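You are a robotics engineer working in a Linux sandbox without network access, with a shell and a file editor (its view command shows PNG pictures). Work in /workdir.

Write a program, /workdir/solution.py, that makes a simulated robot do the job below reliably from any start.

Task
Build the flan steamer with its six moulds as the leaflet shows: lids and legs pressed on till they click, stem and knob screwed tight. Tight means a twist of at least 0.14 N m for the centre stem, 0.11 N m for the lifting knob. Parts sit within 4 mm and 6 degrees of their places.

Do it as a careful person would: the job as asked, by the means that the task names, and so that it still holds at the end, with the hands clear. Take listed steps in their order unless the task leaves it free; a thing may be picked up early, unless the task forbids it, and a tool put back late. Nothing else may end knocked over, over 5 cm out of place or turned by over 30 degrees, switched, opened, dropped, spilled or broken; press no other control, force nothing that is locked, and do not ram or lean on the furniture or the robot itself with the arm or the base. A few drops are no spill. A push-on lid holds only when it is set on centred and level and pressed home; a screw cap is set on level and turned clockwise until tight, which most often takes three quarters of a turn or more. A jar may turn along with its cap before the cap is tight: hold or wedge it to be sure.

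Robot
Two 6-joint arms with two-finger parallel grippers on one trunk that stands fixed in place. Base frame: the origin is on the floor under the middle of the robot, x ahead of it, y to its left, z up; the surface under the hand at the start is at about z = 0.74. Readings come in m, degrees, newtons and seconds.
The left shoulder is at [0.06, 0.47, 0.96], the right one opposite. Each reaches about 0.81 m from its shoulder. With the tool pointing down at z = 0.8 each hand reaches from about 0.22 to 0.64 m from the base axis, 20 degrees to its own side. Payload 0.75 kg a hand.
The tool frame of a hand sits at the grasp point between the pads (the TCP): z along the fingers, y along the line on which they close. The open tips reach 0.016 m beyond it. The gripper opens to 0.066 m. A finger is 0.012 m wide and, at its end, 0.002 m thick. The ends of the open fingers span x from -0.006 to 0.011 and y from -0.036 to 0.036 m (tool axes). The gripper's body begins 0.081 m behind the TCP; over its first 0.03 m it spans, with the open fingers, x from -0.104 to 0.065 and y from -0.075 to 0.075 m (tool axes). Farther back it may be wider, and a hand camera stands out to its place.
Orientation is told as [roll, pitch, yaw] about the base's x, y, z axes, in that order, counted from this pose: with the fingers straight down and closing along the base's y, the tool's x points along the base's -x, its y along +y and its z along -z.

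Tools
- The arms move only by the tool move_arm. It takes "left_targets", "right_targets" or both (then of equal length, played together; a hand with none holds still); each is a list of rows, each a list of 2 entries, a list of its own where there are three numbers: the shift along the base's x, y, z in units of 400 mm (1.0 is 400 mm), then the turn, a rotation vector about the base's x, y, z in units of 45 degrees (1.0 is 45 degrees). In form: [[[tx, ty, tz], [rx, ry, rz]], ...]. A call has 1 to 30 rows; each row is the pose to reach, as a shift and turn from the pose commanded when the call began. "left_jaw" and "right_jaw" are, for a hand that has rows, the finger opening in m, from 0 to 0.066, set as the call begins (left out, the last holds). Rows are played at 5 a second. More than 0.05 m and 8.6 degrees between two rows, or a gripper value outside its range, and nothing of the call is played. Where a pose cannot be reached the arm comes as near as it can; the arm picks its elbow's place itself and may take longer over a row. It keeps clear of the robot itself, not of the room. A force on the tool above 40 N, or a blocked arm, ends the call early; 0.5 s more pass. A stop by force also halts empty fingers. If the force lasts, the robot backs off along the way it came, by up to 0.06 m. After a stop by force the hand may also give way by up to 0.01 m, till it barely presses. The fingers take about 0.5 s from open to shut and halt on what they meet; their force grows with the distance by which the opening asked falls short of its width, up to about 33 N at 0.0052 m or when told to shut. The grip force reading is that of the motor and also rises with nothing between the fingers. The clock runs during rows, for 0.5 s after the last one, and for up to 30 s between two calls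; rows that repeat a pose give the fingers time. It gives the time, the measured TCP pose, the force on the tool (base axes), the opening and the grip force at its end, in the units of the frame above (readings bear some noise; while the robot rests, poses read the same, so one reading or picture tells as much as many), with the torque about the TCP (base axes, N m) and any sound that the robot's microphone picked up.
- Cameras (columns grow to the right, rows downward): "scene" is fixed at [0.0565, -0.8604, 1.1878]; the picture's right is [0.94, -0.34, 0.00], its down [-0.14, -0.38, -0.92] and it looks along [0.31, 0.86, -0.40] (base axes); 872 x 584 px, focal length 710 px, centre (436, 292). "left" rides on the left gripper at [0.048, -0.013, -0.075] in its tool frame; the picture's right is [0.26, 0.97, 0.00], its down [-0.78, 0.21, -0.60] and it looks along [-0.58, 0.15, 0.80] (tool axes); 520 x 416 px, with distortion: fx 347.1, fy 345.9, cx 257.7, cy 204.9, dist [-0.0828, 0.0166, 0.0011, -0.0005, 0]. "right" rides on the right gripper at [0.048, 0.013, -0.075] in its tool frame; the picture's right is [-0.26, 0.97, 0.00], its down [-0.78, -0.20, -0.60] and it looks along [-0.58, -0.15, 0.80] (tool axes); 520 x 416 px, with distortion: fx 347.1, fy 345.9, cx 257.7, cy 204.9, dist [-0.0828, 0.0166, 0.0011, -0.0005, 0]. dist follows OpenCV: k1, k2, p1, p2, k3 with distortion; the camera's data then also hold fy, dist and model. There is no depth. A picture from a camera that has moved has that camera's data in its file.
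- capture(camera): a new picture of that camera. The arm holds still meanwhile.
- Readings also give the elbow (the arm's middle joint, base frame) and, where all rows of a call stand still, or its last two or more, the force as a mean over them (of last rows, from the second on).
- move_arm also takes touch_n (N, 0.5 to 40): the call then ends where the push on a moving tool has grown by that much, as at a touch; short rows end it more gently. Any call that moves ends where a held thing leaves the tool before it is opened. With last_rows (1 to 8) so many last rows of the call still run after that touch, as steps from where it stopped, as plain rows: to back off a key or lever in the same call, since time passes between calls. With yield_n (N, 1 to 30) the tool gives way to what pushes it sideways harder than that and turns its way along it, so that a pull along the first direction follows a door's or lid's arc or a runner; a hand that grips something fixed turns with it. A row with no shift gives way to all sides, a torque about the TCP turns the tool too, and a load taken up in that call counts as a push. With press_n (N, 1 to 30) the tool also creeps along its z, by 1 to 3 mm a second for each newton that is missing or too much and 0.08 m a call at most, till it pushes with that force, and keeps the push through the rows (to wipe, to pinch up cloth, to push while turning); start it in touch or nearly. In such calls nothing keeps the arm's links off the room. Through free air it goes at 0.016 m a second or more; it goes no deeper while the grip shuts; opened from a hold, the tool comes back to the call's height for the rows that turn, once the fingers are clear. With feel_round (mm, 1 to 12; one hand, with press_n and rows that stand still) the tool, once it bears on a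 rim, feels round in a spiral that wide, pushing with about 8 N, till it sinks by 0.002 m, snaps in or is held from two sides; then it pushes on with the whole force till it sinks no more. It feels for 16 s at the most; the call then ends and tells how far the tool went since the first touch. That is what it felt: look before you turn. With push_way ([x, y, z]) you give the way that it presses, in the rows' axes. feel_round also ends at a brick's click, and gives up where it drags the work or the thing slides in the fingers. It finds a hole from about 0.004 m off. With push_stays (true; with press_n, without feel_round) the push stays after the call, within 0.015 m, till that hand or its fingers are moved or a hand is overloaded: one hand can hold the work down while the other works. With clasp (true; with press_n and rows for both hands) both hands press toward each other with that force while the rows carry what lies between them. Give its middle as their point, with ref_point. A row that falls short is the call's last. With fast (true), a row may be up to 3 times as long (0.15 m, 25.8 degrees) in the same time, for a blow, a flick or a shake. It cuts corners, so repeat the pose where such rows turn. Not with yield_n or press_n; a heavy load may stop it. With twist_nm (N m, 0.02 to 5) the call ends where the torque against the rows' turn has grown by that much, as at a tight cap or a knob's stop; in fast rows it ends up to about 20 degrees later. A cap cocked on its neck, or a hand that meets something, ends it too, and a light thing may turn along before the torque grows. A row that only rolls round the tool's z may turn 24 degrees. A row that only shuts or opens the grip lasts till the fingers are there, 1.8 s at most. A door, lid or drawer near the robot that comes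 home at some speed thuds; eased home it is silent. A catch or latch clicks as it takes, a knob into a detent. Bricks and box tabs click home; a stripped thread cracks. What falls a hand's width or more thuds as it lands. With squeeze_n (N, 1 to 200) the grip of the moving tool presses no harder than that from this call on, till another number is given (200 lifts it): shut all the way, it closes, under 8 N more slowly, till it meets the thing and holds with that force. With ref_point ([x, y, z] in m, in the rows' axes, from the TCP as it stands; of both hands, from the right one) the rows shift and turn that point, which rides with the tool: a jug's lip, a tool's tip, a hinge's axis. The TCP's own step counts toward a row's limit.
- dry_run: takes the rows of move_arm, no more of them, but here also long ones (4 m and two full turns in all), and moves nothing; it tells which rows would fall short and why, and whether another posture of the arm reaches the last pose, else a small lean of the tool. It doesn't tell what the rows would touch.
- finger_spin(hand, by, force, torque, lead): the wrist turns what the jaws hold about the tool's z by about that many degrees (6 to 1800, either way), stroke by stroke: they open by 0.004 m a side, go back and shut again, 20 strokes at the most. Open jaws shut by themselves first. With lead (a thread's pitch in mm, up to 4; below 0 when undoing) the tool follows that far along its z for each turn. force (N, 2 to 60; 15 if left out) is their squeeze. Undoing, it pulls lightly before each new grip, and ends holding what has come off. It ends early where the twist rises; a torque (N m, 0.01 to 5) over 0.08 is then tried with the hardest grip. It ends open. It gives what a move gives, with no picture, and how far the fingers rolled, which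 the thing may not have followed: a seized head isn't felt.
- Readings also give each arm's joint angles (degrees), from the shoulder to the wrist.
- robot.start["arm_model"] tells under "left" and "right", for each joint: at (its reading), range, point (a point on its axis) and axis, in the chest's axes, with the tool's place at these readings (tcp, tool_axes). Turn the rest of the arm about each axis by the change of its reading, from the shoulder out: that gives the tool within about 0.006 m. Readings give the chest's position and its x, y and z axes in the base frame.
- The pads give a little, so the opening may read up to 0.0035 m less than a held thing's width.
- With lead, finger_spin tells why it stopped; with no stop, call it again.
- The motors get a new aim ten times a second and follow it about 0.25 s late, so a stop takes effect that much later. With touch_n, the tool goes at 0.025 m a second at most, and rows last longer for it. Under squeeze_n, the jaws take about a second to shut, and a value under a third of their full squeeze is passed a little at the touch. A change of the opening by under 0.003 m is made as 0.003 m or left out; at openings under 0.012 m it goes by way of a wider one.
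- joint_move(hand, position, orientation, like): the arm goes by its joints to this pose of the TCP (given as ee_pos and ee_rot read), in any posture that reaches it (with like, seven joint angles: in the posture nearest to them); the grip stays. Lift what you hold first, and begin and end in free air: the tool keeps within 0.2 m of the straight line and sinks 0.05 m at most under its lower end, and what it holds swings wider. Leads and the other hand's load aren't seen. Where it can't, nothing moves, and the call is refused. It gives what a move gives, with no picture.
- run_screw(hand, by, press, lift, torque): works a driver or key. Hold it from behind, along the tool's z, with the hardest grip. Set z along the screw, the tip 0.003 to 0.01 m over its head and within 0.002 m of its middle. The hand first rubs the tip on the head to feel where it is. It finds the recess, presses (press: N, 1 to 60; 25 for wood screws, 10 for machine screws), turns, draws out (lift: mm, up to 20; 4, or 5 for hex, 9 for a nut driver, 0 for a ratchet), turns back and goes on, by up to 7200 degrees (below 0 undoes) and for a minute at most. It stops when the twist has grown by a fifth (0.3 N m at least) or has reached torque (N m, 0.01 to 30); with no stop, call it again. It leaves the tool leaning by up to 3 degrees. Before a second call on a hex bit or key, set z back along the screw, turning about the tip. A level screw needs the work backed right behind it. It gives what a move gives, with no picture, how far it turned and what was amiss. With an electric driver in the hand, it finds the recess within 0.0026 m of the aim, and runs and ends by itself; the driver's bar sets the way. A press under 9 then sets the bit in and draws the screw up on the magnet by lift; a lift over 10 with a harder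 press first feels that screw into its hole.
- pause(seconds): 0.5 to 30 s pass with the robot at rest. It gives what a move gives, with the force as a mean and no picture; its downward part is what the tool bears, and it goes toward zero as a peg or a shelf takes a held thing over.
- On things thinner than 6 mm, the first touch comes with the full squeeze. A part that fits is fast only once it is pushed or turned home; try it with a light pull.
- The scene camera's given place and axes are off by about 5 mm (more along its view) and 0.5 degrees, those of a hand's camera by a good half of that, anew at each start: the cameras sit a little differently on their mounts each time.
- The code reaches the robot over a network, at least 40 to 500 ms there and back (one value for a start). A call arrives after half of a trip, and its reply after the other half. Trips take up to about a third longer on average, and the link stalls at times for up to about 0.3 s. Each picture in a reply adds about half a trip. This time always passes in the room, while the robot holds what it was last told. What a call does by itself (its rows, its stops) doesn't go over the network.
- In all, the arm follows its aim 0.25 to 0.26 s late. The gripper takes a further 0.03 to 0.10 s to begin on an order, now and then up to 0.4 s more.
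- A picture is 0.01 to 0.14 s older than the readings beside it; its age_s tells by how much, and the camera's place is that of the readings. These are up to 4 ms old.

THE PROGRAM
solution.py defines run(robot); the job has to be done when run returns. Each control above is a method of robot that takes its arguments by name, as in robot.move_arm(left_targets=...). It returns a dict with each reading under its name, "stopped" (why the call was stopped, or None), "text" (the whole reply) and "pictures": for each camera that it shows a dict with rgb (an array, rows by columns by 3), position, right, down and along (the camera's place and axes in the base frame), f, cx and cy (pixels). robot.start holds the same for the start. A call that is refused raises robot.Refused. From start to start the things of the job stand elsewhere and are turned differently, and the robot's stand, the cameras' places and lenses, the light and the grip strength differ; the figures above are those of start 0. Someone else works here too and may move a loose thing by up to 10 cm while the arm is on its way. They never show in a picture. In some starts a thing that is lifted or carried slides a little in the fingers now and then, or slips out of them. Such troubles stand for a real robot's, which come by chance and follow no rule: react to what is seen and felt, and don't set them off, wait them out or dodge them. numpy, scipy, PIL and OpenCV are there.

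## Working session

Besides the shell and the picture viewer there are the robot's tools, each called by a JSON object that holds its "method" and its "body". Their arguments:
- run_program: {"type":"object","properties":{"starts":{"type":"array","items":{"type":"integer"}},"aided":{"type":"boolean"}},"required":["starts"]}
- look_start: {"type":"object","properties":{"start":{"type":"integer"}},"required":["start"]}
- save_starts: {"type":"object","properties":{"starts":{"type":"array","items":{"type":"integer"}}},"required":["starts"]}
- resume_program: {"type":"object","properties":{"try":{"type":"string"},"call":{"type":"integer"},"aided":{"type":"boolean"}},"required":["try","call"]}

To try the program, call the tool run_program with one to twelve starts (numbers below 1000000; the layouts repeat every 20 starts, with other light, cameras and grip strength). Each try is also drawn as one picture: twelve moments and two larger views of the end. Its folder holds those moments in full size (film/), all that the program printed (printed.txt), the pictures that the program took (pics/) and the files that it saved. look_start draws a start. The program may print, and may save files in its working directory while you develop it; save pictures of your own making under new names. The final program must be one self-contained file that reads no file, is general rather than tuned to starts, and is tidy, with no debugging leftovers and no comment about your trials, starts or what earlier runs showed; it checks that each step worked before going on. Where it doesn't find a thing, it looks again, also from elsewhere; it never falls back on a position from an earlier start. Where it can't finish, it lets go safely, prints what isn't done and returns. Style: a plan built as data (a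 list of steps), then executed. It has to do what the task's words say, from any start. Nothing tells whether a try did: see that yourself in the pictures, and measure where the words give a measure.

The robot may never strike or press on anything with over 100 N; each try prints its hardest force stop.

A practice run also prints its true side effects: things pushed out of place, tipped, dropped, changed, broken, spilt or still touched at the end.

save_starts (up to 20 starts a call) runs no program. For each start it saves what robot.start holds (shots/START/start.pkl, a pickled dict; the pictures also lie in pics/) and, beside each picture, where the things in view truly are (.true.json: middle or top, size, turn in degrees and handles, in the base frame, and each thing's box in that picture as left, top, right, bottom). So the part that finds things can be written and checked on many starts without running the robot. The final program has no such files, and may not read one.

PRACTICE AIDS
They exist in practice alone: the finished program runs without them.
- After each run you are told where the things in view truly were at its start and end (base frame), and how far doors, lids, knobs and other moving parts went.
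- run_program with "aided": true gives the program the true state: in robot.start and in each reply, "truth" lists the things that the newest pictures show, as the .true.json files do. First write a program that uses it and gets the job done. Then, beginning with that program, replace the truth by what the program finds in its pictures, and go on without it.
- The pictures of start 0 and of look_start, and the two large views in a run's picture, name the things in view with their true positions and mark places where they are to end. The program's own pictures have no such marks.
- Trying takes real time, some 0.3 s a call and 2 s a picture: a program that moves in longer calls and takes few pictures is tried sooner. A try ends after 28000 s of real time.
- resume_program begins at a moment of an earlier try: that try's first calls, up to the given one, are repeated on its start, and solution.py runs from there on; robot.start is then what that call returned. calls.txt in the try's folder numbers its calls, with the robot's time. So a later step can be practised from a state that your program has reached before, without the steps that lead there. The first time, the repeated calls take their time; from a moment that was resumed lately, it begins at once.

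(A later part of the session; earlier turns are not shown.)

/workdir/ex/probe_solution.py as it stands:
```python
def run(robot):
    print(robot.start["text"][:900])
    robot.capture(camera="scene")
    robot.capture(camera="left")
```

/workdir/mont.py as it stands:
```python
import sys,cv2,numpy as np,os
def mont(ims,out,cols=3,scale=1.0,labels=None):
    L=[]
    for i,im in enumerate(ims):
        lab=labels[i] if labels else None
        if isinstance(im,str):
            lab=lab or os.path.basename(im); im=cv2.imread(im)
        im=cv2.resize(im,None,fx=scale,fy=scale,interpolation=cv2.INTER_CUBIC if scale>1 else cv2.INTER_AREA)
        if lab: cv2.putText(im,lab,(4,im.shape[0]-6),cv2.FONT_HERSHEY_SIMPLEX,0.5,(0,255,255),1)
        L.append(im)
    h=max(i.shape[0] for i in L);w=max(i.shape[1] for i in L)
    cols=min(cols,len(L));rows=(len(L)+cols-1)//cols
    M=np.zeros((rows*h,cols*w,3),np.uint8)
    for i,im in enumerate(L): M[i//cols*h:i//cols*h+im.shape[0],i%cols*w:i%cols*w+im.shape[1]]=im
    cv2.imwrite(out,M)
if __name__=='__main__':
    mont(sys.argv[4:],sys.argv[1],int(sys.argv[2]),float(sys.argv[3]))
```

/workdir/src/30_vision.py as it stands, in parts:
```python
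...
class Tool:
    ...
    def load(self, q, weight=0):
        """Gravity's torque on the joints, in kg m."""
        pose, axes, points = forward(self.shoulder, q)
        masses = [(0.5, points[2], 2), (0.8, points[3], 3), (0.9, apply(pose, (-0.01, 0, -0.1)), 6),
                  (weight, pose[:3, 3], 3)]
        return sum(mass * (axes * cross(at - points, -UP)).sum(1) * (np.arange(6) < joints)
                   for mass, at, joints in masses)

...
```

```bash
cd /workdir && cat src/40_arm.py; cat src/90_dev.py
```

```text
# ---------------------------------------------------------------- the arms

OPEN = 0.066
HEAVY = 1.4  # load on the shoulder, in kg m, that it lifts with ease
STIFFNESS = np.array([2.4, 5.0, 5.0, 2.4, 2.4, 1.0]) / DEG
LEAD = DEG * np.array([[-0.13, -0.45, -0.35, -0.12, -0.22, -0.18], [0.13, 0.42, 0.2, 0.12, 0.2, 0.18]])
LEAD_PER_LOAD = DEG * np.array([[0, -2.28, -0.88, 0, 0, 0], [0, -0.77, -0.33, 0, 0, 0]])


class Trouble(Exception):
    """A step did not go as planned."""


class DeadEnd(Exception):
    """Trying again would not help."""


def read_pose(reply, hand):
    turn = Rotation.from_euler("xyz", reply[hand + "_ee_rot"], degrees=True).as_matrix()
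    return frame(reply[hand + "_ee_pos"], turn @ FINGERS_DOWN)


def line(a, b, step, angle=7.5 * DEG):
    """Poses on the straight way from a to b, b included."""
    turn = rot_log(b[:3, :3] @ a[:3, :3].T)
    n = max(1, int(np.ceil(max(norm(b[:3, 3] - a[:3, 3]) / step, norm(turn) / angle))))
    return [frame(a[:3, 3] + k / n * (b - a)[:3, 3], rot_exp(k / n * turn) @ a[:3, :3]) for k in range(1, n + 1)]


class Arm:
    """Moves one hand to true poses, leading each joint by its friction and sag."""

    def __init__(self, robot, belief, hand):
        start = robot.start
        self.robot, self.belief, self.hand = robot, belief, hand
        self.shoulder = np.array(start["arm_model"][hand]["point"][1]) + start["chest position"]
        self.tool = Tool(belief, self.shoulder)
        self.camera = Node(belief, self.tool, np.eye(4), spread(2.5, 3.0, 0.25, 0.25))
        self.aim = read_pose(start, hand)
        self.lead_trim = np.zeros((2, 6))
        self.load = None
        self.clicks = 0
        self.note(start)

    def note(self, reply):
        self.reading = reading = read_pose(reply, self.hand)
        self.posture = list(reply[self.hand + "_joint angles"])
        self.width = reply[self.hand + "_grip_width"]
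        self.push = reply[self.hand + "_force"][2]
        self.twist = -reading[:3, 2] @ reply[self.hand + "_moment"]
        self.tool.read(reading)

    def ask(self, control, **arguments):
        """Calls the robot, and counts the clicks that it heard meanwhile."""
        try:
            reply = getattr(self.robot, control)(**arguments)
        except self.robot.Refused as refusal:
            raise Trouble(f"{control} was refused: {refusal}") from None
        self.clicks += any(row.startswith("heard") and ("snap" in row or "click" in row)
                           for row in reply["text"].splitlines())
        return reply

    def pose(self):
        return self.tool.pose()

    def distance(self, point):
        return norm((point - self.shoulder)[..., :2])

    def has_dropped(self):
        return self.load is not None and self.width < 0.5 * HOLDS[self.load.kind].width * MM

    def burden(self, q, part):
        """The load on the joints with a part in the hand."""
        return self.tool.load(q, HOLDS[part.kind].weight if part else 0)

    def lead(self, q):
        """How far the aim must be from each joint for it to move down (row 0) or up (row 1)."""
        return self.lead_trim + LEAD + LEAD_PER_LOAD * self.burden(q, self.load)

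    def joint_aim(self):
        return joints_for(self.shoulder, self.aim)

    def aim_to_push(self, force, over=None):
        """The joint aim that pushes down with about this force, along the plumb line through a reading."""
        over = self.reading if over is None else over
        q = joints_for(self.shoulder, shifted(over, (self.reading - over)[2, 3] * UP))
        pose, axes, points = forward(self.shoulder, q)
        bend = force * (axes * cross(pose[:3, 3] - points, -UP)).sum(1) / STIFFNESS
        low, high = self.lead(q)
        return q + np.clip((low + high) / 2 + 3 * bend, low, high) + bend

    def take_aim(self):
        """Gives the arm an absolute aim where it is, so that the aim is known again."""
        pose = forward(self.shoulder, self.aim_to_push(0))[0]
        angles = Rotation.from_matrix(pose[:3, :3] @ FINGERS_DOWN).as_euler("xyz", degrees=True)
        self.aim = forward(self.shoulder, self.tool.q)[0]
        with contextlib.suppress(Trouble):
            self.note(self.ask("joint_move", hand=self.hand, position=pose[:3, 3].tolist(),
                               orientation=angles.tolist(), like=self.posture))
            self.aim = pose

    def send(self, poses, **options):
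        """Plays commanded poses as rows. Gives False if the robot stopped early."""
        for first in range(0, len(poses), 30):
            batch = poses[first:first + 30]
            options[self.hand + "_targets"] = [[((p - self.aim)[:3, 3] / 0.4).tolist(),
                                                (rot_log(p[:3, :3] @ self.aim[:3, :3].T) / (45 * DEG)).tolist()]
                                               for p in batch]
            reply = self.ask("move_arm", **options)
            self.note(reply)
            self.aim = batch[-1]
            if reply["stopped"] or "out of reach" in reply["text"]:
                self.take_aim()
                return False
        return True

    def play(self, aims, **options):
        poses = [self.aim]
        for aim in aims:
            poses += line(poses[-1], forward(self.shoulder, aim)[0], 0.048, 8.3 * DEG)
        return self.send(poses[1:], **options)

    def bear_down(self, force, rows=3, over=None):
        return self.play(np.linspace(self.joint_aim(), self.aim_to_push(force, over), rows + 1)[1:])

    def roll(self, by, step, rest=0, **options):
        """Turns the last joint alone."""
        poses = [self.aim @ frame(rotation=rot_z(a)) for a in np.linspace(0, by, 1 + int(np.ceil(abs(by) / step)))[1:]]
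        return self.send(poses + poses[-1:] * rest, **options)

    def set_jaw(self, opening, rows=2):
        self.play([self.aim_to_push(0)] * rows, **{self.hand + "_jaw": float(min(opening, OPEN))})

    def follow(self, poses, rest=1, free=True, **options):
        """Takes the tool through true poses, one a row. In free air it learns from where it comes to rest."""
        path = [self.tool.q]
        for q in map(self.tool.reading_for, poses):
            # Under a heavy load the shoulder jams if its aim runs far ahead.
            climb = np.interp(self.burden(path[-1], self.load)[1], (1.2, 1.32, HEAVY, 1.5), (7, 2, 0.7, 0.3)) * DEG
            path += list(np.linspace(path[-1], q, 2 + int(max(0, path[-1][1] - q[1]) / climb))[1:])
        aims, at, bias, way = [], self.tool.q, self.joint_aim() - self.tool.q, np.zeros(6)
        for q in path[1:]:
            low, high = self.lead(q)
            moving = np.abs(q - at) > 0.025 * DEG
            way = np.where(moving, np.sign(q - at), way)
            still = np.clip(bias, 0.75 * low + 0.25 * high, 0.25 * low + 0.75 * high)
            lead = np.select([way > 0, way < 0], [high, low], still)
            if not aims and np.abs(lead - bias).max() > 0.3 * DEG:
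                aims.append(at + bias + 0.8 * (lead - bias))
            at = np.where(moving, q, at)
            aims.append(at + lead)
        done = self.play(aims + aims[-1:] * rest, **options)
        if self.has_dropped() or not done:
            raise Trouble("a part slipped out" if self.has_dropped() else "a move was stopped")
        if free:
            miss = np.clip(path[-1] - self.tool.q, -0.25 * DEG, 0.25 * DEG)
            self.lead_trim = 0.75 * self.lead_trim + 0.35 * miss * [way < 0, way > 0]

    def go(self, pose, step=0.02, **options):
        """A straight move of the tool."""
        self.follow(line(self.pose(), pose, step), **options)

    def sink(self, poses, point):
        """A short way down. Where the forearm is about level, the shoulder's friction would spoil it:
        then the shoulder stays still, and the tool tilts a little about a point of it instead."""
        axis, angles = rot_z(bearing(poses[0][:3, 3] - self.shoulder))[:, 1], np.linspace(-1.5, 1.5, 11) * DEG

        def tilted(pose, angle):
            pivot = frame(apply(pose, point))
            return pivot @ frame(rotation=rot_exp(angle * axis)) @ inverse(pivot) @ pose

        def sparing(pose):
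            shoulders = [self.tool.reading_for(tilted(pose, angle))[1] for angle in angles]
            return tilted(pose, np.interp(self.tool.q[1], shoulders, angles))

        self.follow(map(sparing, poses) if self.tool.q[1:3].sum() < 97 * DEG else poses, rest=2, free=False)

    def settle(self, pose, point, within, free=True):
        """Moves to a pose again and again till a point of the tool is this near to its place."""
        for _ in range(6):
            miss = apply(self.pose(), point) - apply(pose, point)
            if norm(miss[:2]) < within and abs(miss[2]) < 1.5 * MM:
                return
            self.go(pose, 0.01, free=free)

    def finger_corners(self):
        spans = np.array([[[0, self.width / 2, 0]], [[0, -self.width / 2, 0]]])
        return (FINGERS + spans) * (1, SIDE[self.hand], 1)

    def picture(self):
        return self.ask("capture", camera=self.hand)["pictures"][self.hand]

    def look(self):
        """A new view from the hand's camera, without the fingers."""
        view = View(self.picture(), self.camera, self.width).recalled()
        for corners in self.finger_corners():
            outer = corners[0] + 0.6 * (corners[0] - corners[1])
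            for piece in (np.vstack([corners[:4], outer, corners[-2:]]), corners[3:]):
                hull = cv2.convexHull(view.project(piece, self.camera.relative()).round().astype(np.int32))
                cv2.fillConvexPoly(view.clear, hull, 0)
                cv2.polylines(view.clear, [hull], True, 0, 9)
        return view

    def find_camera(self):
        """Learns where the camera sits from the outline of the open fingers; tells if they were seen."""
        picture = self.picture()
        self.camera.local = inverse(self.reading) @ picture_pose(picture)
        points, tangents = [], []
        for corners in self.finger_corners():
            for a, b, n in zip(corners, corners[1:], (30, 6, 40)):
                points.append(a + np.linspace(0.1, 0.9, n)[:, None] * (b - a))
                tangents.append(np.tile((b - a) / norm(b - a), (n, 1)))
        lines = np.vstack(points), np.vstack(tangents), np.ones(152)
        return fit_outlines(View(picture, self.camera, self.width), lambda: {self.tool: lines}, 0.8, 40) > 0.8
# ---------------------------------------------------------------- DEV ONLY
import pickle, time, traceback, os, functools
np.set_printoptions(precision=1,suppress=True,linewidth=190)
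class Recorder:
    def __init__(s, robot):
        s.robot=robot; s.start=robot.start; s.Refused=robot.Refused; s.log=[]; s.n=0; s.t=0; s.truth=None; s.first=0
    def __getattr__(s, name):
        def call(**kw):
            r=getattr(s.robot,name)(**kw); s.n+=1; s.t=r.get('t',s.t)
            q=dict(r); q['pictures']={c:{**p,'rgb':cv2.imencode('.webp',np.asarray(p['rgb']),[cv2.IMWRITE_WEBP_QUALITY,90])[1]} for c,p in r.get('pictures',{}).items()}
            s.log.append((name,dict(kw),q))
            extra=[l for l in r['text'].split('\n') if not l.startswith(('t:','left_','right_','chest','taken')) and "joints allow" not in l and not l.startswith("stops so far")]
            if extra or r['stopped']: print('  #%d'%s.n,name,'STOP' if r['stopped'] else '',r['stopped'] or '',' | '.join(extra)[:200])
            return r
        return call
    def save(s):
        pickle.dump(({**s.start,'pictures':{}},s.log,s.first),open('rec.pkl','wb'))
def draw(view,parts,others=None,k=1,crop=None,flip=True):
    im=cv2.resize(np.ascontiguousarray(view.rgb[...,::-1]),None,fx=k,fy=k,interpolation=cv2.INTER_CUBIC);U=[]
    for c in cv2.findContours((view.clear<.5).astype(np.uint8),cv2.RETR_LIST,cv2.CHAIN_APPROX_SIMPLE)[0]: cv2.polylines(im,[(c*k).astype(np.int32)],True,(0,0,160))
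    for p in parts:
        o=outline(view,p,parts if others is None else others,3.0)
        if len(o[0])==0: continue
        uv=(view.project(apply(p.pose(),o[0]))+.5)*k-.5;U.append(uv)
        for u in uv.round().astype(int):
            if 0<=u[0]<im.shape[1] and 0<=u[1]<im.shape[0]: im[u[1]:u[1]+1+(k>2),u[0]:u[0]+1+(k>2)]=(0,255,0)
    if crop and U:
        U=np.vstack(U);c=(U.min(0)+U.max(0))/2
        im=cv2.getRectSubPix(im,crop,(float(round(c[0])),float(round(c[1]))))
    return im[::-1,::-1].copy() if flip else im
class Dev: robot=None; builder=None; step=0; resume=None; saving=True; stop_after=99; limit=4000; maps={}
def _ids():
    d={id(v):('g',k) for k,v in globals().items() if isinstance(v,type) and v.__module__==Arm.__module__}
    d.update({id(v):('s',k) for k,v in SHAPES.items()}); d[id(Dev.robot)]=('r',0)
    r=Dev.builder.room
    if True: d[id(r.in_tray)]=('m',0); d[id(r.in_table)]=('m',1)
    return d
def save_state():
    if not Dev.saving: return
    ids=_ids()
    class P(pickle.Pickler):
        def persistent_id(s,o): return ids.get(id(o))
    r=Dev.builder.room
    if r.in_tray is not None and not os.path.exists('maps.pkl'): pickle.dump((r.in_tray,r.in_table),open('maps.pkl','wb'))
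    with open('state%d.pkl'%Dev.robot.n,'wb') as f: P(f).dump((Dev.builder,Dev.step,Dev.robot.n))
def load_state(path,robot):
    maps=pickle.load(open(os.path.dirname(path)+'/maps.pkl','rb'))
    class U(pickle.Unpickler):
        def persistent_load(s,i): return {'g':lambda:globals()[i[1]],'s':lambda:SHAPES[i[1]],'r':lambda:robot,'m':lambda:maps[i[1]]}[i[0]]()
    Dev.builder,Dev.step,robot.n=U(open(path,'rb')).load(); robot.first=robot.n
    Dev.builder.room.__dict__.setdefault('pins',[])
    return Dev.builder
def say(*a): print('%4d %4.0fs'%(Dev.robot.n,Dev.robot.t),*a,flush=True)
def hook(cls,name,before=None,after=None):
    f=getattr(cls,name)
    @functools.wraps(f)
    def g(*a,**k):
        if before and Dev.robot: before(*a,**k)
        r=f(*a,**k)
        if after and Dev.robot: after(r,*a,**k)
        return r
    setattr(cls,name,g)
def mm(p): return (np.asarray(p)/MM).round(1)
def grip_text(part,grip):
    a=(part.pose()@grip)[:3,:3];yaw=bearing(a[:,1])-np.pi/2
    return 'yaw %.0f lean %.0f'%(wrap(yaw)/DEG,np.arcsin(a[:,2]@rot_z(yaw)[:,0])/DEG)
def _step(b,step):
    Dev.step=[i for i,s in enumerate(PLAN) if s is step][0]; say('=====',step.action,step.kind,'cpu %.0f'%time.process_time())
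    if Dev.step>Dev.stop_after: raise Trouble('dev stop')
    if Dev.step: save_state()
def _look(v,arm):
    v.n=Dev.robot.n
    if Dev.robot.t>Dev.limit: raise KeyboardInterrupt
def _sight(r,b,view,parts,sig,*a,**k):
    say('   sight',parts[0].kind,len(parts),'s%.1f'%(sig[0]/MM),None if r is None else '%.2f'%r,mm(parts[0].relative()[:3,3]))
    if Dev.saving: cv2.imwrite('v%04d.jpg'%view.n,draw(view,[p for p in b.room.parts if p in parts or p is b.arm.load or p.rides_on(b.room.base)],b.room.parts))
def _parts(r,b,*a):
    for k in COUNTS: print('   ',k,*[(p.place()[:2]/MM).round().astype(int) for p in b.room.parts if p.kind==k])
    print('    lost',[p.kind for p in b.room.lost],'leaflet',mm(b.room.leaflet[0][:2,3]),'%.0f %.2f'%(bearing(b.room.leaflet[0][:,0])/DEG,b.room.leaflet[1]))
hook(Builder,'__init__',after=lambda r,b,*a:setattr(Dev,'builder',b))
hook(Builder,'carry_out',_step)
hook(Arm,'look',after=_look)
hook(Builder,'sight',after=_sight)
hook(Builder,'survey',after=_parts)
hook(Builder,'fetch',lambda b,*a:save_state())
hook(Builder,'search',lambda b,kind,spots:say('SEARCH',kind,mm(spots[0]) if len(spots) else None))
hook(Builder,'take',lambda b,part,grip:say('take',part.kind,b.arm.hand,mm(part.place()),grip_text(part,grip),'LIES %.0f tilt %.0f grip %.0f'%(bearing(part.pose()[:,2])/DEG,tilt(part.pose())/DEG,180-tilt(grip)/DEG) if part.lies() else ''))
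hook(Builder,'close_on',after=lambda r,b,h:say('  closed %.1f'%(b.arm.width/MM)))
hook(Builder,'insert',lambda b,slot:say(' insert',mm(slot.place()),grip_text(b.arm.load,inverse(b.arm.load.relative()))),
     lambda r,b,slot:say('  in',mm(b.arm.load.place()-slot.place()),'tilt %.1f'%(tilt(b.arm.load.pose())/DEG),'push %.1f'%b.arm.push))
hook(Builder,'set_down',lambda b,spot:say(' set_down',mm(spot[:3,3]),'tilt %.0f'%(tilt(spot)/DEG)))
hook(Arm,'settle',after=lambda r,a,pose,point,*k:say('  settled',mm(apply(a.pose(),point)-apply(pose,point)),'q',(a.tool.q/DEG).round().astype(int)))
hook(Arm,'sink',after=lambda r,a,poses,point:say('  sunk',mm(apply(a.pose(),point)-apply(poses[-1],point)),'push %.1f'%a.push))
hook(Arm,'bear_down',after=lambda r,a,force,*k:force and say('   bear %d push %.1f'%(force,a.push),mm(a.pose()[:3,3])))
hook(Arm,'roll',after=lambda r,a,by,*k,**kw:say('   roll %.0f q6 %.0f twist %.2f push %.0f z %.1f'%(by/DEG,a.tool.q[5]/DEG,a.twist,a.push,a.pose()[2,3]/MM)))
hook(Builder,'check_seated',after=lambda r,b,part,local:say('  seated',mm((inverse(local)@part.relative())[:3,3])))
final_run=run
def run(robot):
    Dev.robot=robot=Recorder(robot)
    with open('log.txt','w') as f, contextlib.redirect_stdout(f):
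        try:
            if Dev.resume:
                b=load_state(Dev.resume,robot)
                try:
                    for step in PLAN[Dev.step:]: b.carry_out(step)
                    print('The steamer is built.')
                finally: b.stand_back()
            else: final_run(robot)
        except BaseException: traceback.print_exc(file=f)
        say('END cpu %.0f'%time.process_time())
    L=[l[:90] for l in open('log.txt').read().splitlines() if not l.startswith(' ') and not l[:1].isdigit()]
    print('\n'.join(L if len(L)<8 else L[:4]+['...%d'%len(L)]+L[-3:]))
    if Dev.saving: robot.save()
```

```bash
cd /workdir && sed -n 540,576p runs/041_start119/calls.txt | cut -c1-260; ls runs/041_start119; ls runs/041_start119/pics | wc -l; ls runs/045_start119 runs/045_start119/pics
```

```text
540 919.1 s move_arm
541 920.7 s move_arm
542 925.5 s move_arm
543 926.3 s joint_move
544 926.4 s capture
545 928.3 s move_arm
546 928.4 s capture
547 929.9 s move_arm
548 931.3 s move_arm
549 932.4 s move_arm
550 933.4 s move_arm
551 934.4 s move_arm
552 935.6 s move_arm
553 942.0 s move_arm
554 942.1 s capture
555 944.5 s move_arm
556 944.5 s capture
557 946.1 s move_arm
558 947.2 s move_arm
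559 948.4 s move_arm
560 949.6 s move_arm
561 950.8 s move_arm
562 951.9 s move_arm
563 958.4 s move_arm
564 964.6 s move_arm
565 964.7 s capture
566 966.1 s move_arm
567 966.1 s capture
568 967.7 s move_arm
569 973.9 s move_arm
570 974.0 s capture
571 976.3 s move_arm
572 977.2 s move_arm
573 978.2 s move_arm
574 979.6 s move_arm
575 980.7 s move_arm
576 982.1 s move_arm
calls.txt
film
film.png
pics
printed.txt
solution.py
374
runs/045_start119:
calls.txt
film
film.png
pics
printed.txt
solution.py

runs/045_start119/pics:
595_scene.json
595_scene.png
596_left.json
596_left.png
```

```bash
cd /workdir && ls runs/041_start119/pics | grep png | awk -F_ '$1>=555' | tr '\n' ' '; cat runs/041_start119/printed.txt | head -20; cp ex/probe_solution.py solution.py
```

```text
558_right.png 560_right.png 566_right.png 568_right.png 572_right.png 587_left.png 589_left.png 594_left.png 596_left.png 604_left.png 606_left.png 616_left.png 618_left.png 621_left.png 632_right.png 634_right.png 641_right.png 644_right.png 648_right.png 652_right.png 654_right.png 657_right.png 660_right.png 662_right.png 668_right.png 671_right.png 673_right.png 676_right.png 681_right.png 684_right.png 687_right.png 689_right.png 695_right.png 698_right.png 700_right.png 703_right.png 708_right.png 711_right.png 714_right.png 716_right.png 721_right.png 725_right.png 727_right.png 729_right.png 735_right.png 738_right.png 740_right.png 742_right.png 748_right.png 751_right.png 753_right.png 755_right.png 761_right.png 764_right.png 766_right.png 768_right.png 774_right.png 777_right.png 779_right.png 781_right.png 786_right.png 790_right.png 792_right.png 794_right.png 799_right.png 802_right.png 805_right.png 807_right.png tighten knob: the steamer was not found
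tighten knob: the steamer was not found
tighten knob: the steamer was not found
tighten knob: the steamer was not found
tighten knob: the steamer was not found
tighten knob: the steamer was not found
tighten knob: the steamer was not found
tighten knob: the steamer was not found
tighten knob: the steamer was not found
tighten knob: the steamer was not found
tighten knob: the steamer was not found
tighten knob: the steamer was not found
Stopped: 12 attempts failed. Not done: tighten knob
```

{"method": "resume_program", "body": {"try": "041_start119", "call": 552}}

```text
start 119: the program ran to its end; ended at 936 s after 2 calls; force stops 0; side effects: flan lid2 is still touched; picture: runs/046_start119/film.png
truly, at the start (base frame, m): steamer base middle [0.457, -0.075, 0.753], turned -112.0 degrees; pudding mould middle [0.505, 0.312, 0.765], turned -56.0 degrees; pudding mould middle [0.541, 0.225, 0.765], turned 7.0 degrees; pudding mould middle [0.521, 0.077, 0.765], turned -52.0 degrees; pudding mould middle [0.272, 0.377, 0.761], turned -177.0 degrees; pudding mould middle [0.464, 0.193, 0.765], turned -177.0 degrees; pudding mould middle [0.404, 0.083, 0.765], turned -34.0 degrees; steamer shelf middle [0.489, -0.305, 0.756], turned -90.0 degrees; mould lid middle [0.3, 0.285, 0.755], turned 2.0 degrees; mould lid middle [0.323, 0.195, 0.755], turned -90.0 degrees; mould lid middle [0.323, 0.103, 0.755], turned -90.0 degrees; mould lid middle [0.323, -0.263, 0.755], turned -90.0 degrees; mould lid middle [0.323, -0.355, 0.755], turned -90.0 degrees; mould lid middle [0.468, -0.534, 0.751], turned -7.0 degrees; shelf leg middle [0.545, -0.423, 0.782], turned -90.0 degrees; shelf leg middle [0.51, -0.467, 0.782], turned -90.0 degrees
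truly, at the end (base frame, m): steamer base middle [0.303, -0.046, 0.753], turned -88.0 degrees; pudding mould middle [0.251, -0.048, 0.774], turned -127.0 degrees; pudding mould middle [0.252, -0.047, 0.845], turned 15.0 degrees; pudding mould middle [0.33, -0.091, 0.774], turned 130.0 degrees; pudding mould middle [0.328, -0.001, 0.774], turned 148.0 degrees; pudding mould middle [0.33, -0.09, 0.845], turned -46.0 degrees; steamer shelf middle [0.303, -0.046, 0.833], turned -88.0 degrees; mould lid middle [0.328, 0.0, 0.871], turned -103.0 degrees; mould lid middle [0.33, -0.088, 0.878], turned -58.0 degrees; mould lid middle [0.33, -0.091, 0.8], turned -87.0 degrees; mould lid middle [0.251, -0.048, 0.8], turned -59.0 degrees; mould lid middle [0.252, -0.047, 0.871], turned 143.0 degrees; shelf leg middle [0.271, -0.106, 0.792], turned -29.0 degrees; shelf leg middle [0.371, -0.044, 0.792], turned -88.0 degrees; centre stem middle [0.303, -0.046, 0.831], turned -44.0 degrees; lifting knob middle [0.342, -0.462, 0.758], turned -47.0 degrees
t: 935.6
left_ee_pos: [0.3303, -0.0864, 0.8926]
left_ee_rot: [1.2, -15.5, -59.1]
left_force: [-3.5, 8.4, -1.5]
left_moment: [-0.13, -0.06, -0.03]
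left_grip_width: 0.0164
left_gripper_force: 32.7
left_joint angles: [65.0, 49.5, 0.0, 45.2, -2.9, 70.0, 6.6]
left_elbow: [0.1729, 0.2281, 1.11]
right_ee_pos: [0.2803, -0.4569, 1.0045]
right_ee_rot: [-3.8, 10.0, -0.4]
right_force: [1.2, 0.4, 0.0]
right_moment: [0.0, -0.03, 0.01]
right_grip_width: 0.0342
right_gripper_force: 0.0
right_joint angles: [5.9, -18.2, 0.0, 120.2, -2.6, 88.3, 6.2]
right_elbow: [0.023, -0.4741, 1.264]
left joints allow a turn about the tool's z of: [180.0, -170.0]
chest position: [-0.0001, -0.0001, 0.96]
chest axes: [[1.0, 0.0, 0.0], [0.0, 1.0, 0.0], [0.0, 0.0, 1.0]]
```

{"method": "resume_program", "body": {"try": "041_start119", "call": 562}}

```text
start 119: the program ran to its end; ended at 952 s after 2 calls; force stops 0; side effects: flan lid2 is still touched; picture: runs/047_start119/film.png
truly, at the start (base frame, m): steamer base middle [0.457, -0.075, 0.753], turned -112.0 degrees; pudding mould middle [0.505, 0.312, 0.765], turned -56.0 degrees; pudding mould middle [0.541, 0.225, 0.765], turned 7.0 degrees; pudding mould middle [0.521, 0.077, 0.765], turned -52.0 degrees; pudding mould middle [0.272, 0.377, 0.761], turned -177.0 degrees; pudding mould middle [0.464, 0.193, 0.765], turned -177.0 degrees; pudding mould middle [0.404, 0.083, 0.765], turned -34.0 degrees; steamer shelf middle [0.489, -0.305, 0.756], turned -90.0 degrees; mould lid middle [0.3, 0.285, 0.755], turned 2.0 degrees; mould lid middle [0.323, 0.195, 0.755], turned -90.0 degrees; mould lid middle [0.323, 0.103, 0.755], turned -90.0 degrees; mould lid middle [0.323, -0.263, 0.755], turned -90.0 degrees; mould lid middle [0.323, -0.355, 0.755], turned -90.0 degrees; mould lid middle [0.468, -0.534, 0.751], turned -7.0 degrees; shelf leg middle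 [0.545, -0.423, 0.782], turned -90.0 degrees; shelf leg middle [0.51, -0.467, 0.782], turned -90.0 degrees
truly, at the end (base frame, m): steamer base middle [0.303, -0.046, 0.753], turned -88.0 degrees; pudding mould middle [0.251, -0.048, 0.774], turned -127.0 degrees; pudding mould middle [0.252, -0.047, 0.845], turned 15.0 degrees; pudding mould middle [0.33, -0.091, 0.774], turned 130.0 degrees; pudding mould middle [0.328, -0.001, 0.774], turned 148.0 degrees; pudding mould middle [0.331, -0.09, 0.845], turned -51.0 degrees; steamer shelf middle [0.303, -0.046, 0.833], turned -88.0 degrees; mould lid middle [0.328, 0.0, 0.871], turned -103.0 degrees; mould lid middle [0.33, -0.09, 0.882], turned -58.0 degrees; mould lid middle [0.33, -0.091, 0.8], turned -87.0 degrees; mould lid middle [0.251, -0.048, 0.8], turned -59.0 degrees; mould lid middle [0.252, -0.047, 0.871], turned 143.0 degrees; shelf leg middle [0.271, -0.106, 0.792], turned -29.0 degrees; shelf leg middle [0.371, -0.044, 0.792], turned -88.0 degrees; centre stem middle [0.303, -0.046, 0.831], turned -44.0 degrees; lifting knob middle [0.342, -0.462, 0.758], turned -47.0 degrees
t: 951.9
left_ee_pos: [0.3306, -0.0884, 0.8964]
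left_ee_rot: [0.9, -13.1, -59.0]
left_force: [-0.2, 0.7, -2.6]
left_moment: [-0.18, 0.0, -0.03]
left_grip_width: 0.0164
left_gripper_force: 32.7
left_joint angles: [64.8, 53.2, 0.0, 37.0, -2.2, 77.0, 6.1]
left_elbow: [0.1769, 0.2201, 1.092]
right_ee_pos: [0.2799, -0.4569, 1.005]
right_ee_rot: [-3.7, 9.9, -0.4]
right_force: [0.5, 0.2, 0.0]
right_moment: [0.01, 0.0, 0.0]
right_grip_width: 0.0342
right_gripper_force: 0.0
right_joint angles: [5.8, -18.3, 0.0, 120.3, -2.6, 88.4, 6.2]
right_elbow: [0.022, -0.4741, 1.264]
left joints allow a turn about the tool's z of: [180.0, -160.0]
chest position: [-0.0001, -0.0001, 0.96]
chest axes: [[1.0, 0.0, 0.0], [0.0, 1.0, 0.0], [0.0, 0.0, 1.0]]
```

```bash
cd /workdir; P=runs/041_start119/pics; python mont.py tmp/m1.jpg 3 1 $P/594_left.png $P/596_left.png $P/606_left.png $P/616_left.png $P/618_left.png $P/621_left.png; for n in 594 596 604 606 616 618 621; do python -c "
import json;d=json.load(open('$P/${n}_left.json'));print($n,{k:d[k] for k in ('position','along')})"; done
```

```text
594 {'position': [0.2834, -0.0345, 0.9697], 'along': [0.5372, -0.5826, -0.61]}
596 {'position': [0.2844, -0.0376, 0.9552], 'along': [0.5422, -0.5786, -0.6092]}
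604 {'position': [0.2849, -0.0368, 0.9459], 'along': [0.5432, -0.577, -0.61]}
606 {'position': [0.2859, -0.0402, 0.9564], 'along': [0.5238, -0.5521, -0.6487]}
616 {'position': [0.2857, -0.0398, 0.9481], 'along': [0.535, -0.5626, -0.6302]}
618 {'position': [0.2856, -0.0404, 0.9568], 'along': [0.5304, -0.5487, -0.6463]}
621 {'position': [0.2855, -0.0396, 0.9482], 'along': [0.5293, -0.5438, -0.6513]}
```

View /workdir/tmp/m1.jpg

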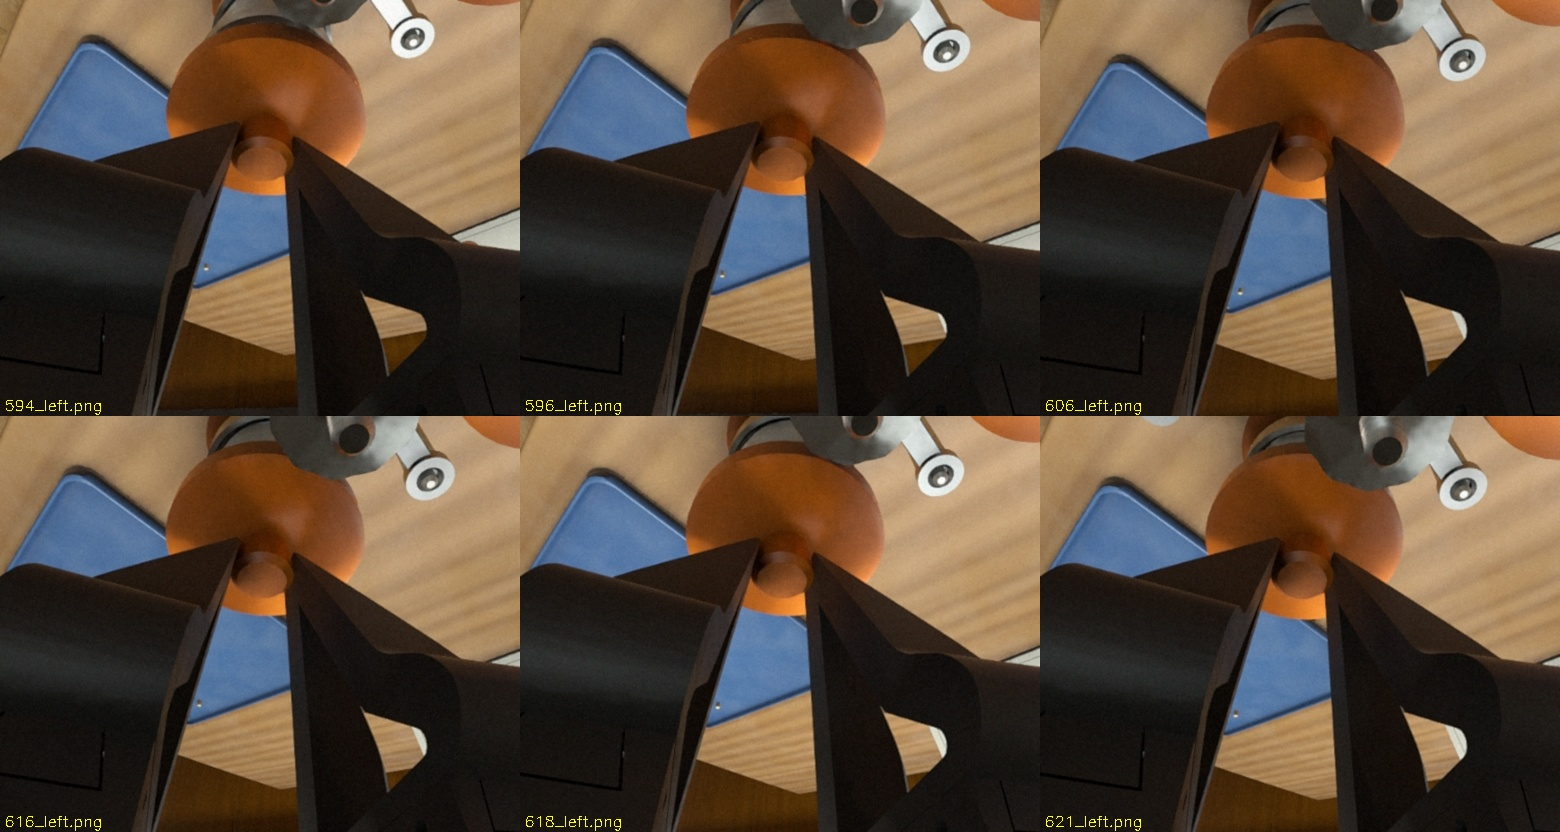

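{"method": "resume_program", "body": {"try": "041_start119", "call": 566}}

```text
start 119: the program ran to its end; ended at 966 s after 2 calls; force stops 0; side effects: flan lid2 is still touched; picture: runs/048_start119/film.png
truly, at the start (base frame, m): steamer base middle [0.457, -0.075, 0.753], turned -112.0 degrees; pudding mould middle [0.505, 0.312, 0.765], turned -56.0 degrees; pudding mould middle [0.541, 0.225, 0.765], turned 7.0 degrees; pudding mould middle [0.521, 0.077, 0.765], turned -52.0 degrees; pudding mould middle [0.272, 0.377, 0.761], turned -177.0 degrees; pudding mould middle [0.464, 0.193, 0.765], turned -177.0 degrees; pudding mould middle [0.404, 0.083, 0.765], turned -34.0 degrees; steamer shelf middle [0.489, -0.305, 0.756], turned -90.0 degrees; mould lid middle [0.3, 0.285, 0.755], turned 2.0 degrees; mould lid middle [0.323, 0.195, 0.755], turned -90.0 degrees; mould lid middle [0.323, 0.103, 0.755], turned -90.0 degrees; mould lid middle [0.323, -0.263, 0.755], turned -90.0 degrees; mould lid middle [0.323, -0.355, 0.755], turned -90.0 degrees; mould lid middle [0.468, -0.534, 0.751], turned -7.0 degrees; shelf leg middle [0.545, -0.423, 0.782], turned -90.0 degrees; shelf leg middle [0.51, -0.467, 0.782], turned -90.0 degrees
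truly, at the end (base frame, m): steamer base middle [0.303, -0.046, 0.753], turned -88.0 degrees; pudding mould middle [0.251, -0.048, 0.774], turned -127.0 degrees; pudding mould middle [0.252, -0.047, 0.845], turned 15.0 degrees; pudding mould middle [0.33, -0.091, 0.774], turned 130.0 degrees; pudding mould middle [0.328, -0.001, 0.774], turned 148.0 degrees; pudding mould middle [0.331, -0.091, 0.845], turned -66.0 degrees; steamer shelf middle [0.303, -0.046, 0.833], turned -88.0 degrees; mould lid middle [0.328, 0.0, 0.871], turned -103.0 degrees; mould lid middle [0.33, -0.09, 0.881], turned -58.0 degrees; mould lid middle [0.33, -0.091, 0.8], turned -87.0 degrees; mould lid middle [0.251, -0.048, 0.8], turned -59.0 degrees; mould lid middle [0.252, -0.047, 0.871], turned 143.0 degrees; shelf leg middle [0.271, -0.106, 0.792], turned -29.0 degrees; shelf leg middle [0.371, -0.044, 0.792], turned -88.0 degrees; centre stem middle [0.303, -0.046, 0.831], turned -44.0 degrees; lifting knob middle [0.342, -0.462, 0.758], turned -47.0 degrees
t: 966.1
left_ee_pos: [0.3307, -0.0881, 0.8961]
left_ee_rot: [1.1, -13.2, -58.8]
left_force: [-7.3, 16.6, -1.8]
left_moment: [-0.16, -0.04, -0.01]
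left_grip_width: 0.0164
left_gripper_force: 32.7
left_joint angles: [64.9, 52.9, 0.0, 37.6, -2.6, 76.5, 6.5]
left_elbow: [0.1769, 0.2211, 1.093]
right_ee_pos: [0.2798, -0.4569, 1.0054]
right_ee_rot: [-3.7, 9.8, -0.4]
right_force: [0.1, 0.1, 0.1]
right_moment: [0.01, 0.01, 0.0]
right_grip_width: 0.0342
right_gripper_force: 0.0
right_joint angles: [5.8, -18.4, 0.0, 120.3, -2.6, 88.4, 6.1]
right_elbow: [0.022, -0.4741, 1.263]
left joints allow a turn about the tool's z of: [180.0, -160.0]
chest position: [-0.0001, -0.0001, 0.96]
chest axes: [[1.0, 0.0, 0.0], [0.0, 1.0, 0.0], [0.0, 0.0, 1.0]]
```

{"method": "resume_program", "body": {"try": "041_start119", "call": 570}}

```text
start 119: the program ran to its end; ended at 974 s after 2 calls; force stops 0; side effects: flan lid2 is still touched; flan lid5 is still touched; picture: runs/049_start119/film.png
truly, at the start (base frame, m): steamer base middle [0.457, -0.075, 0.753], turned -112.0 degrees; pudding mould middle [0.505, 0.312, 0.765], turned -56.0 degrees; pudding mould middle [0.541, 0.225, 0.765], turned 7.0 degrees; pudding mould middle [0.521, 0.077, 0.765], turned -52.0 degrees; pudding mould middle [0.272, 0.377, 0.761], turned -177.0 degrees; pudding mould middle [0.464, 0.193, 0.765], turned -177.0 degrees; pudding mould middle [0.404, 0.083, 0.765], turned -34.0 degrees; steamer shelf middle [0.489, -0.305, 0.756], turned -90.0 degrees; mould lid middle [0.3, 0.285, 0.755], turned 2.0 degrees; mould lid middle [0.323, 0.195, 0.755], turned -90.0 degrees; mould lid middle [0.323, 0.103, 0.755], turned -90.0 degrees; mould lid middle [0.323, -0.263, 0.755], turned -90.0 degrees; mould lid middle [0.323, -0.355, 0.755], turned -90.0 degrees; mould lid middle [0.468, -0.534, 0.751], turned -7.0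 degrees; shelf leg middle [0.545, -0.423, 0.782], turned -90.0 degrees; shelf leg middle [0.51, -0.467, 0.782], turned -90.0 degrees
truly, at the end (base frame, m): steamer base middle [0.303, -0.046, 0.753], turned -88.0 degrees; pudding mould middle [0.251, -0.048, 0.774], turned -127.0 degrees; pudding mould middle [0.252, -0.047, 0.845], turned 15.0 degrees; pudding mould middle [0.33, -0.091, 0.774], turned 130.0 degrees; pudding mould middle [0.328, -0.001, 0.774], turned 148.0 degrees; pudding mould middle [0.33, -0.09, 0.845], turned -69.0 degrees; steamer shelf middle [0.303, -0.046, 0.833], turned -88.0 degrees; mould lid middle [0.328, 0.0, 0.871], turned -103.0 degrees; mould lid middle [0.33, -0.089, 0.873], turned -58.0 degrees; mould lid middle [0.33, -0.091, 0.8], turned -87.0 degrees; mould lid middle [0.251, -0.048, 0.8], turned -59.0 degrees; mould lid middle [0.252, -0.047, 0.871], turned 143.0 degrees; shelf leg middle [0.271, -0.106, 0.792], turned -29.0 degrees; shelf leg middle [0.371, -0.044, 0.792], turned -88.0 degrees; centre stem middle [0.303, -0.046, 0.831], turned -44.0 degrees; lifting knob middle [0.342, -0.462, 0.758], turned -47.0 degrees
taken
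```

```bash
cd /workdir; ls runs/049_start119/pics runs/049_start119/film; python - <<'E'
import cv2,glob
f=sorted(glob.glob('runs/049_start119/pics/*scene.png'))[-1]
im=cv2.imread(f);print(im.shape)
cv2.imwrite('tmp/m2.jpg',cv2.resize(im[120:420,220:620],None,fx=3.5,fy=3.5,interpolation=cv2.INTER_CUBIC))
E
```

```text
runs/049_start119/film:
00_951s.png
01_951s.png
02_951s.png
03_974s.png
04_974s.png
05_974s.png
06_974s.png
07_974s.png
08_974s.png
09_974s.png
10_974s.png
11_974s.png

runs/049_start119/pics:
627_left.json
627_left.png
628_scene.json
628_scene.png
629_left.json
629_left.png
(584, 872, 3)
```

View /workdir/tmp/m2.jpg

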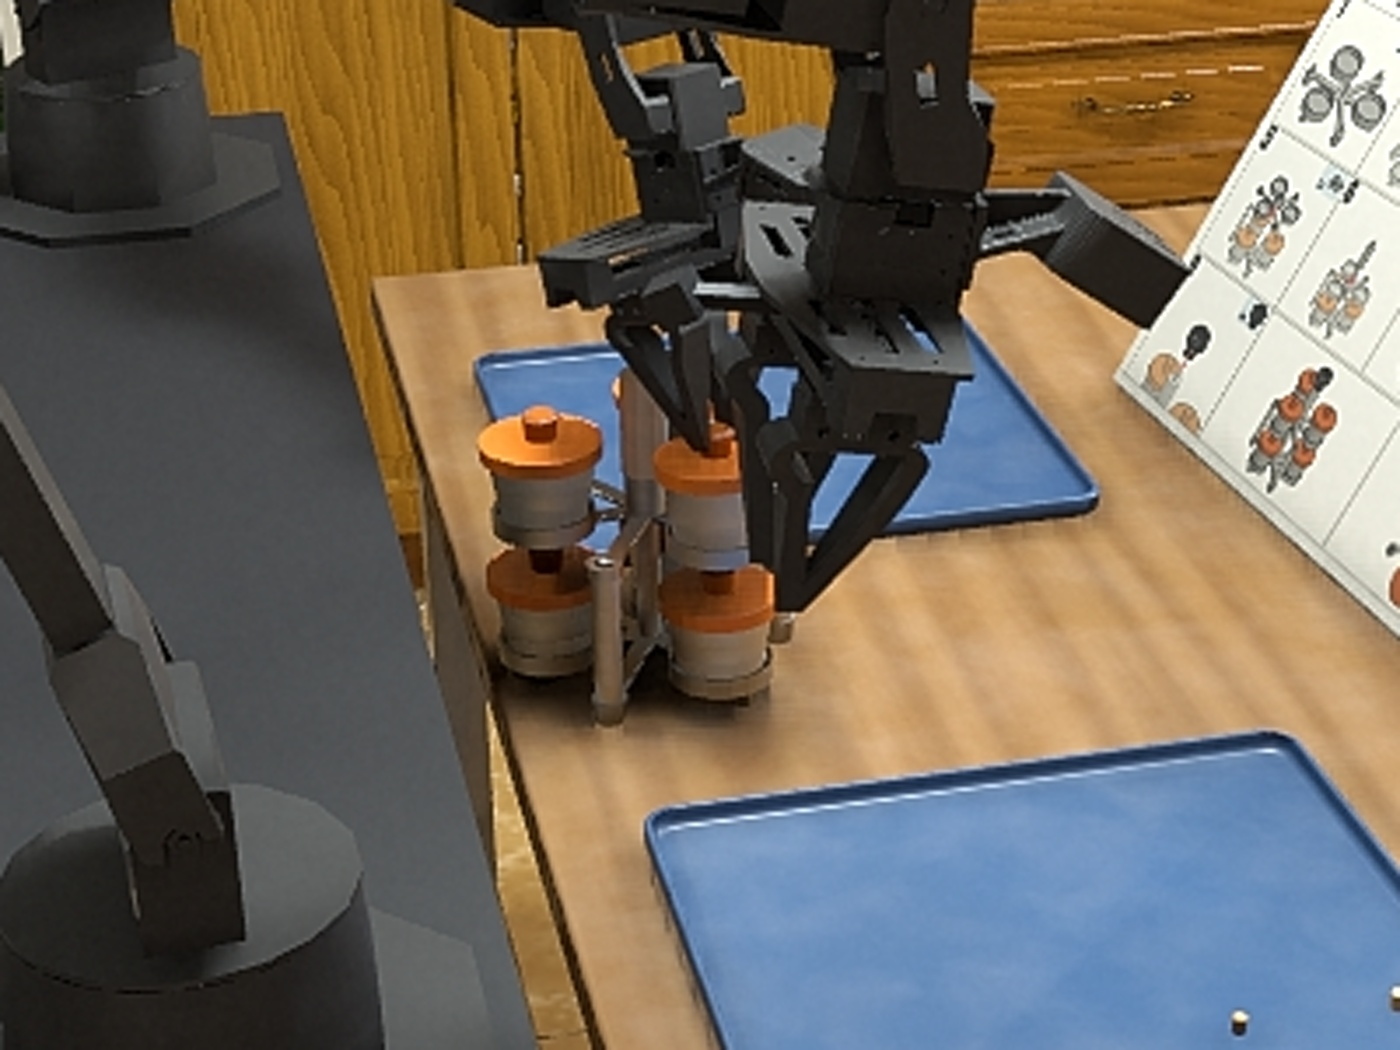

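View /workdir/runs/049_start119/film.png

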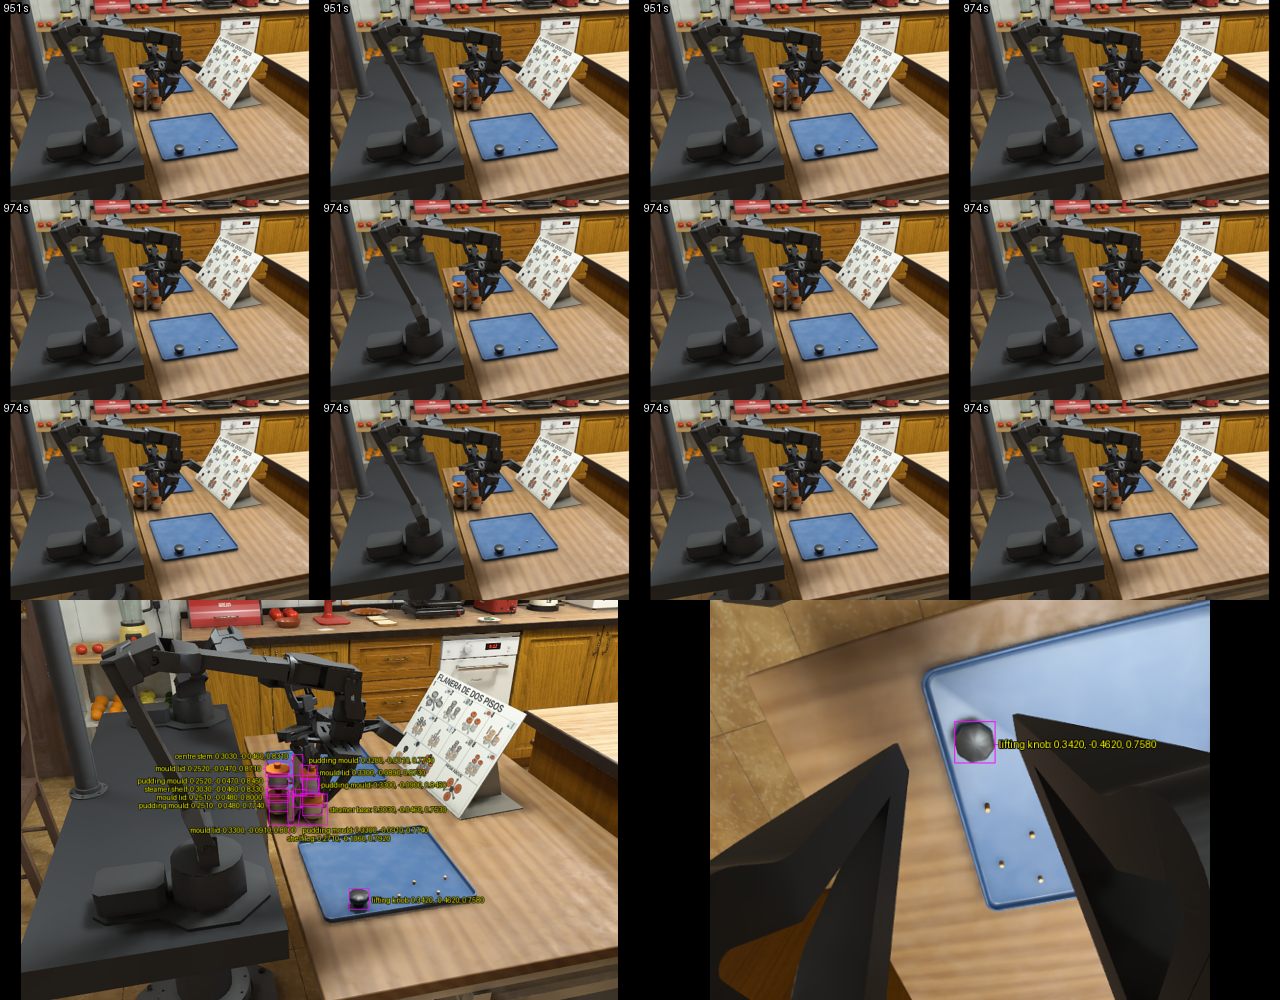

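{"method": "resume_program", "body": {"try": "041_start119", "call": 571}}

```text
start 119: the program ran to its end; ended at 977 s after 2 calls; force stops 0; side effects: flan lid2 is still touched; flan lid5 is still touched; picture: runs/050_start119/film.png
truly, at the start (base frame, m): steamer base middle [0.457, -0.075, 0.753], turned -112.0 degrees; pudding mould middle [0.505, 0.312, 0.765], turned -56.0 degrees; pudding mould middle [0.541, 0.225, 0.765], turned 7.0 degrees; pudding mould middle [0.521, 0.077, 0.765], turned -52.0 degrees; pudding mould middle [0.272, 0.377, 0.761], turned -177.0 degrees; pudding mould middle [0.464, 0.193, 0.765], turned -177.0 degrees; pudding mould middle [0.404, 0.083, 0.765], turned -34.0 degrees; steamer shelf middle [0.489, -0.305, 0.756], turned -90.0 degrees; mould lid middle [0.3, 0.285, 0.755], turned 2.0 degrees; mould lid middle [0.323, 0.195, 0.755], turned -90.0 degrees; mould lid middle [0.323, 0.103, 0.755], turned -90.0 degrees; mould lid middle [0.323, -0.263, 0.755], turned -90.0 degrees; mould lid middle [0.323, -0.355, 0.755], turned -90.0 degrees; mould lid middle [0.468, -0.534, 0.751], turned -7.0 degrees; shelf leg middle [0.545, -0.423, 0.782], turned -90.0 degrees; shelf leg middle [0.51, -0.467, 0.782], turned -90.0 degrees
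truly, at the end (base frame, m): steamer base middle [0.302, -0.047, 0.753], turned -88.0 degrees; pudding mould middle [0.25, -0.049, 0.774], turned -127.0 degrees; pudding mould middle [0.209, -0.134, 0.761], turned 149.0 degrees; pudding mould middle [0.329, -0.006, 0.851], turned -113.0 degrees; pudding mould middle [0.33, -0.09, 0.774], turned 130.0 degrees; pudding mould middle [0.326, 0.0, 0.774], turned 150.0 degrees; pudding mould middle [0.33, -0.09, 0.845], turned -68.0 degrees; steamer shelf middle [0.302, -0.046, 0.833], turned -87.0 degrees; mould lid middle [0.352, -0.014, 0.862], turned -112.0 degrees; mould lid middle [0.33, -0.089, 0.872], turned -57.0 degrees; mould lid middle [0.33, -0.09, 0.8], turned -87.0 degrees; mould lid middle [0.25, -0.049, 0.8], turned -59.0 degrees; mould lid middle [0.186, -0.142, 0.751], turned 71.0 degrees; shelf leg middle [0.271, -0.107, 0.792], turned -28.0 degrees; shelf leg middle [0.37, -0.044, 0.792], turned -88.0 degrees; centre stem middle [0.302, -0.047, 0.831], turned -43.0 degrees
t: 976.3
left_ee_pos: [0.3307, -0.0871, 0.887]
left_ee_rot: [1.2, -12.9, -58.8]
left_force: [3.9, -7.5, 13.4]
left_moment: [0.16, 0.12, -0.01]
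left_grip_width: 0.0164
left_gripper_force: 32.7
left_joint angles: [64.9, 53.1, 0.0, 39.1, -2.7, 75.2, 6.6]
left_elbow: [0.1769, 0.2201, 1.093]
right_ee_pos: [0.2797, -0.4569, 1.0056]
right_ee_rot: [-3.7, 9.8, -0.4]
right_force: [-0.1, 0.1, 0.2]
right_moment: [0.01, 0.01, 0.0]
right_grip_width: 0.0342
right_gripper_force: 0.0
right_joint angles: [5.8, -18.5, 0.0, 120.3, -2.6, 88.4, 6.1]
right_elbow: [0.022, -0.4741, 1.263]
left joints allow a turn about the tool's z of: [180.0, -160.0]
chest position: [-0.0002, -0.0001, 0.96]
chest axes: [[1.0, 0.0, 0.0001], [0.0, 1.0, 0.0], [-0.0001, 0.0, 1.0]]
heard: thud
```

```bash
cd /workdir; cat > solution.py <<'E'
def run(robot):
    def show(r): print(r["t"], r["left_ee_pos"], r["left_force"], [l for l in r["text"].splitlines() if l.startswith("heard")], r["stopped"])
    show(robot.start)
    show(robot.pause(seconds=2))
    robot.capture(camera="scene")
E
```

```text
(no output)
```

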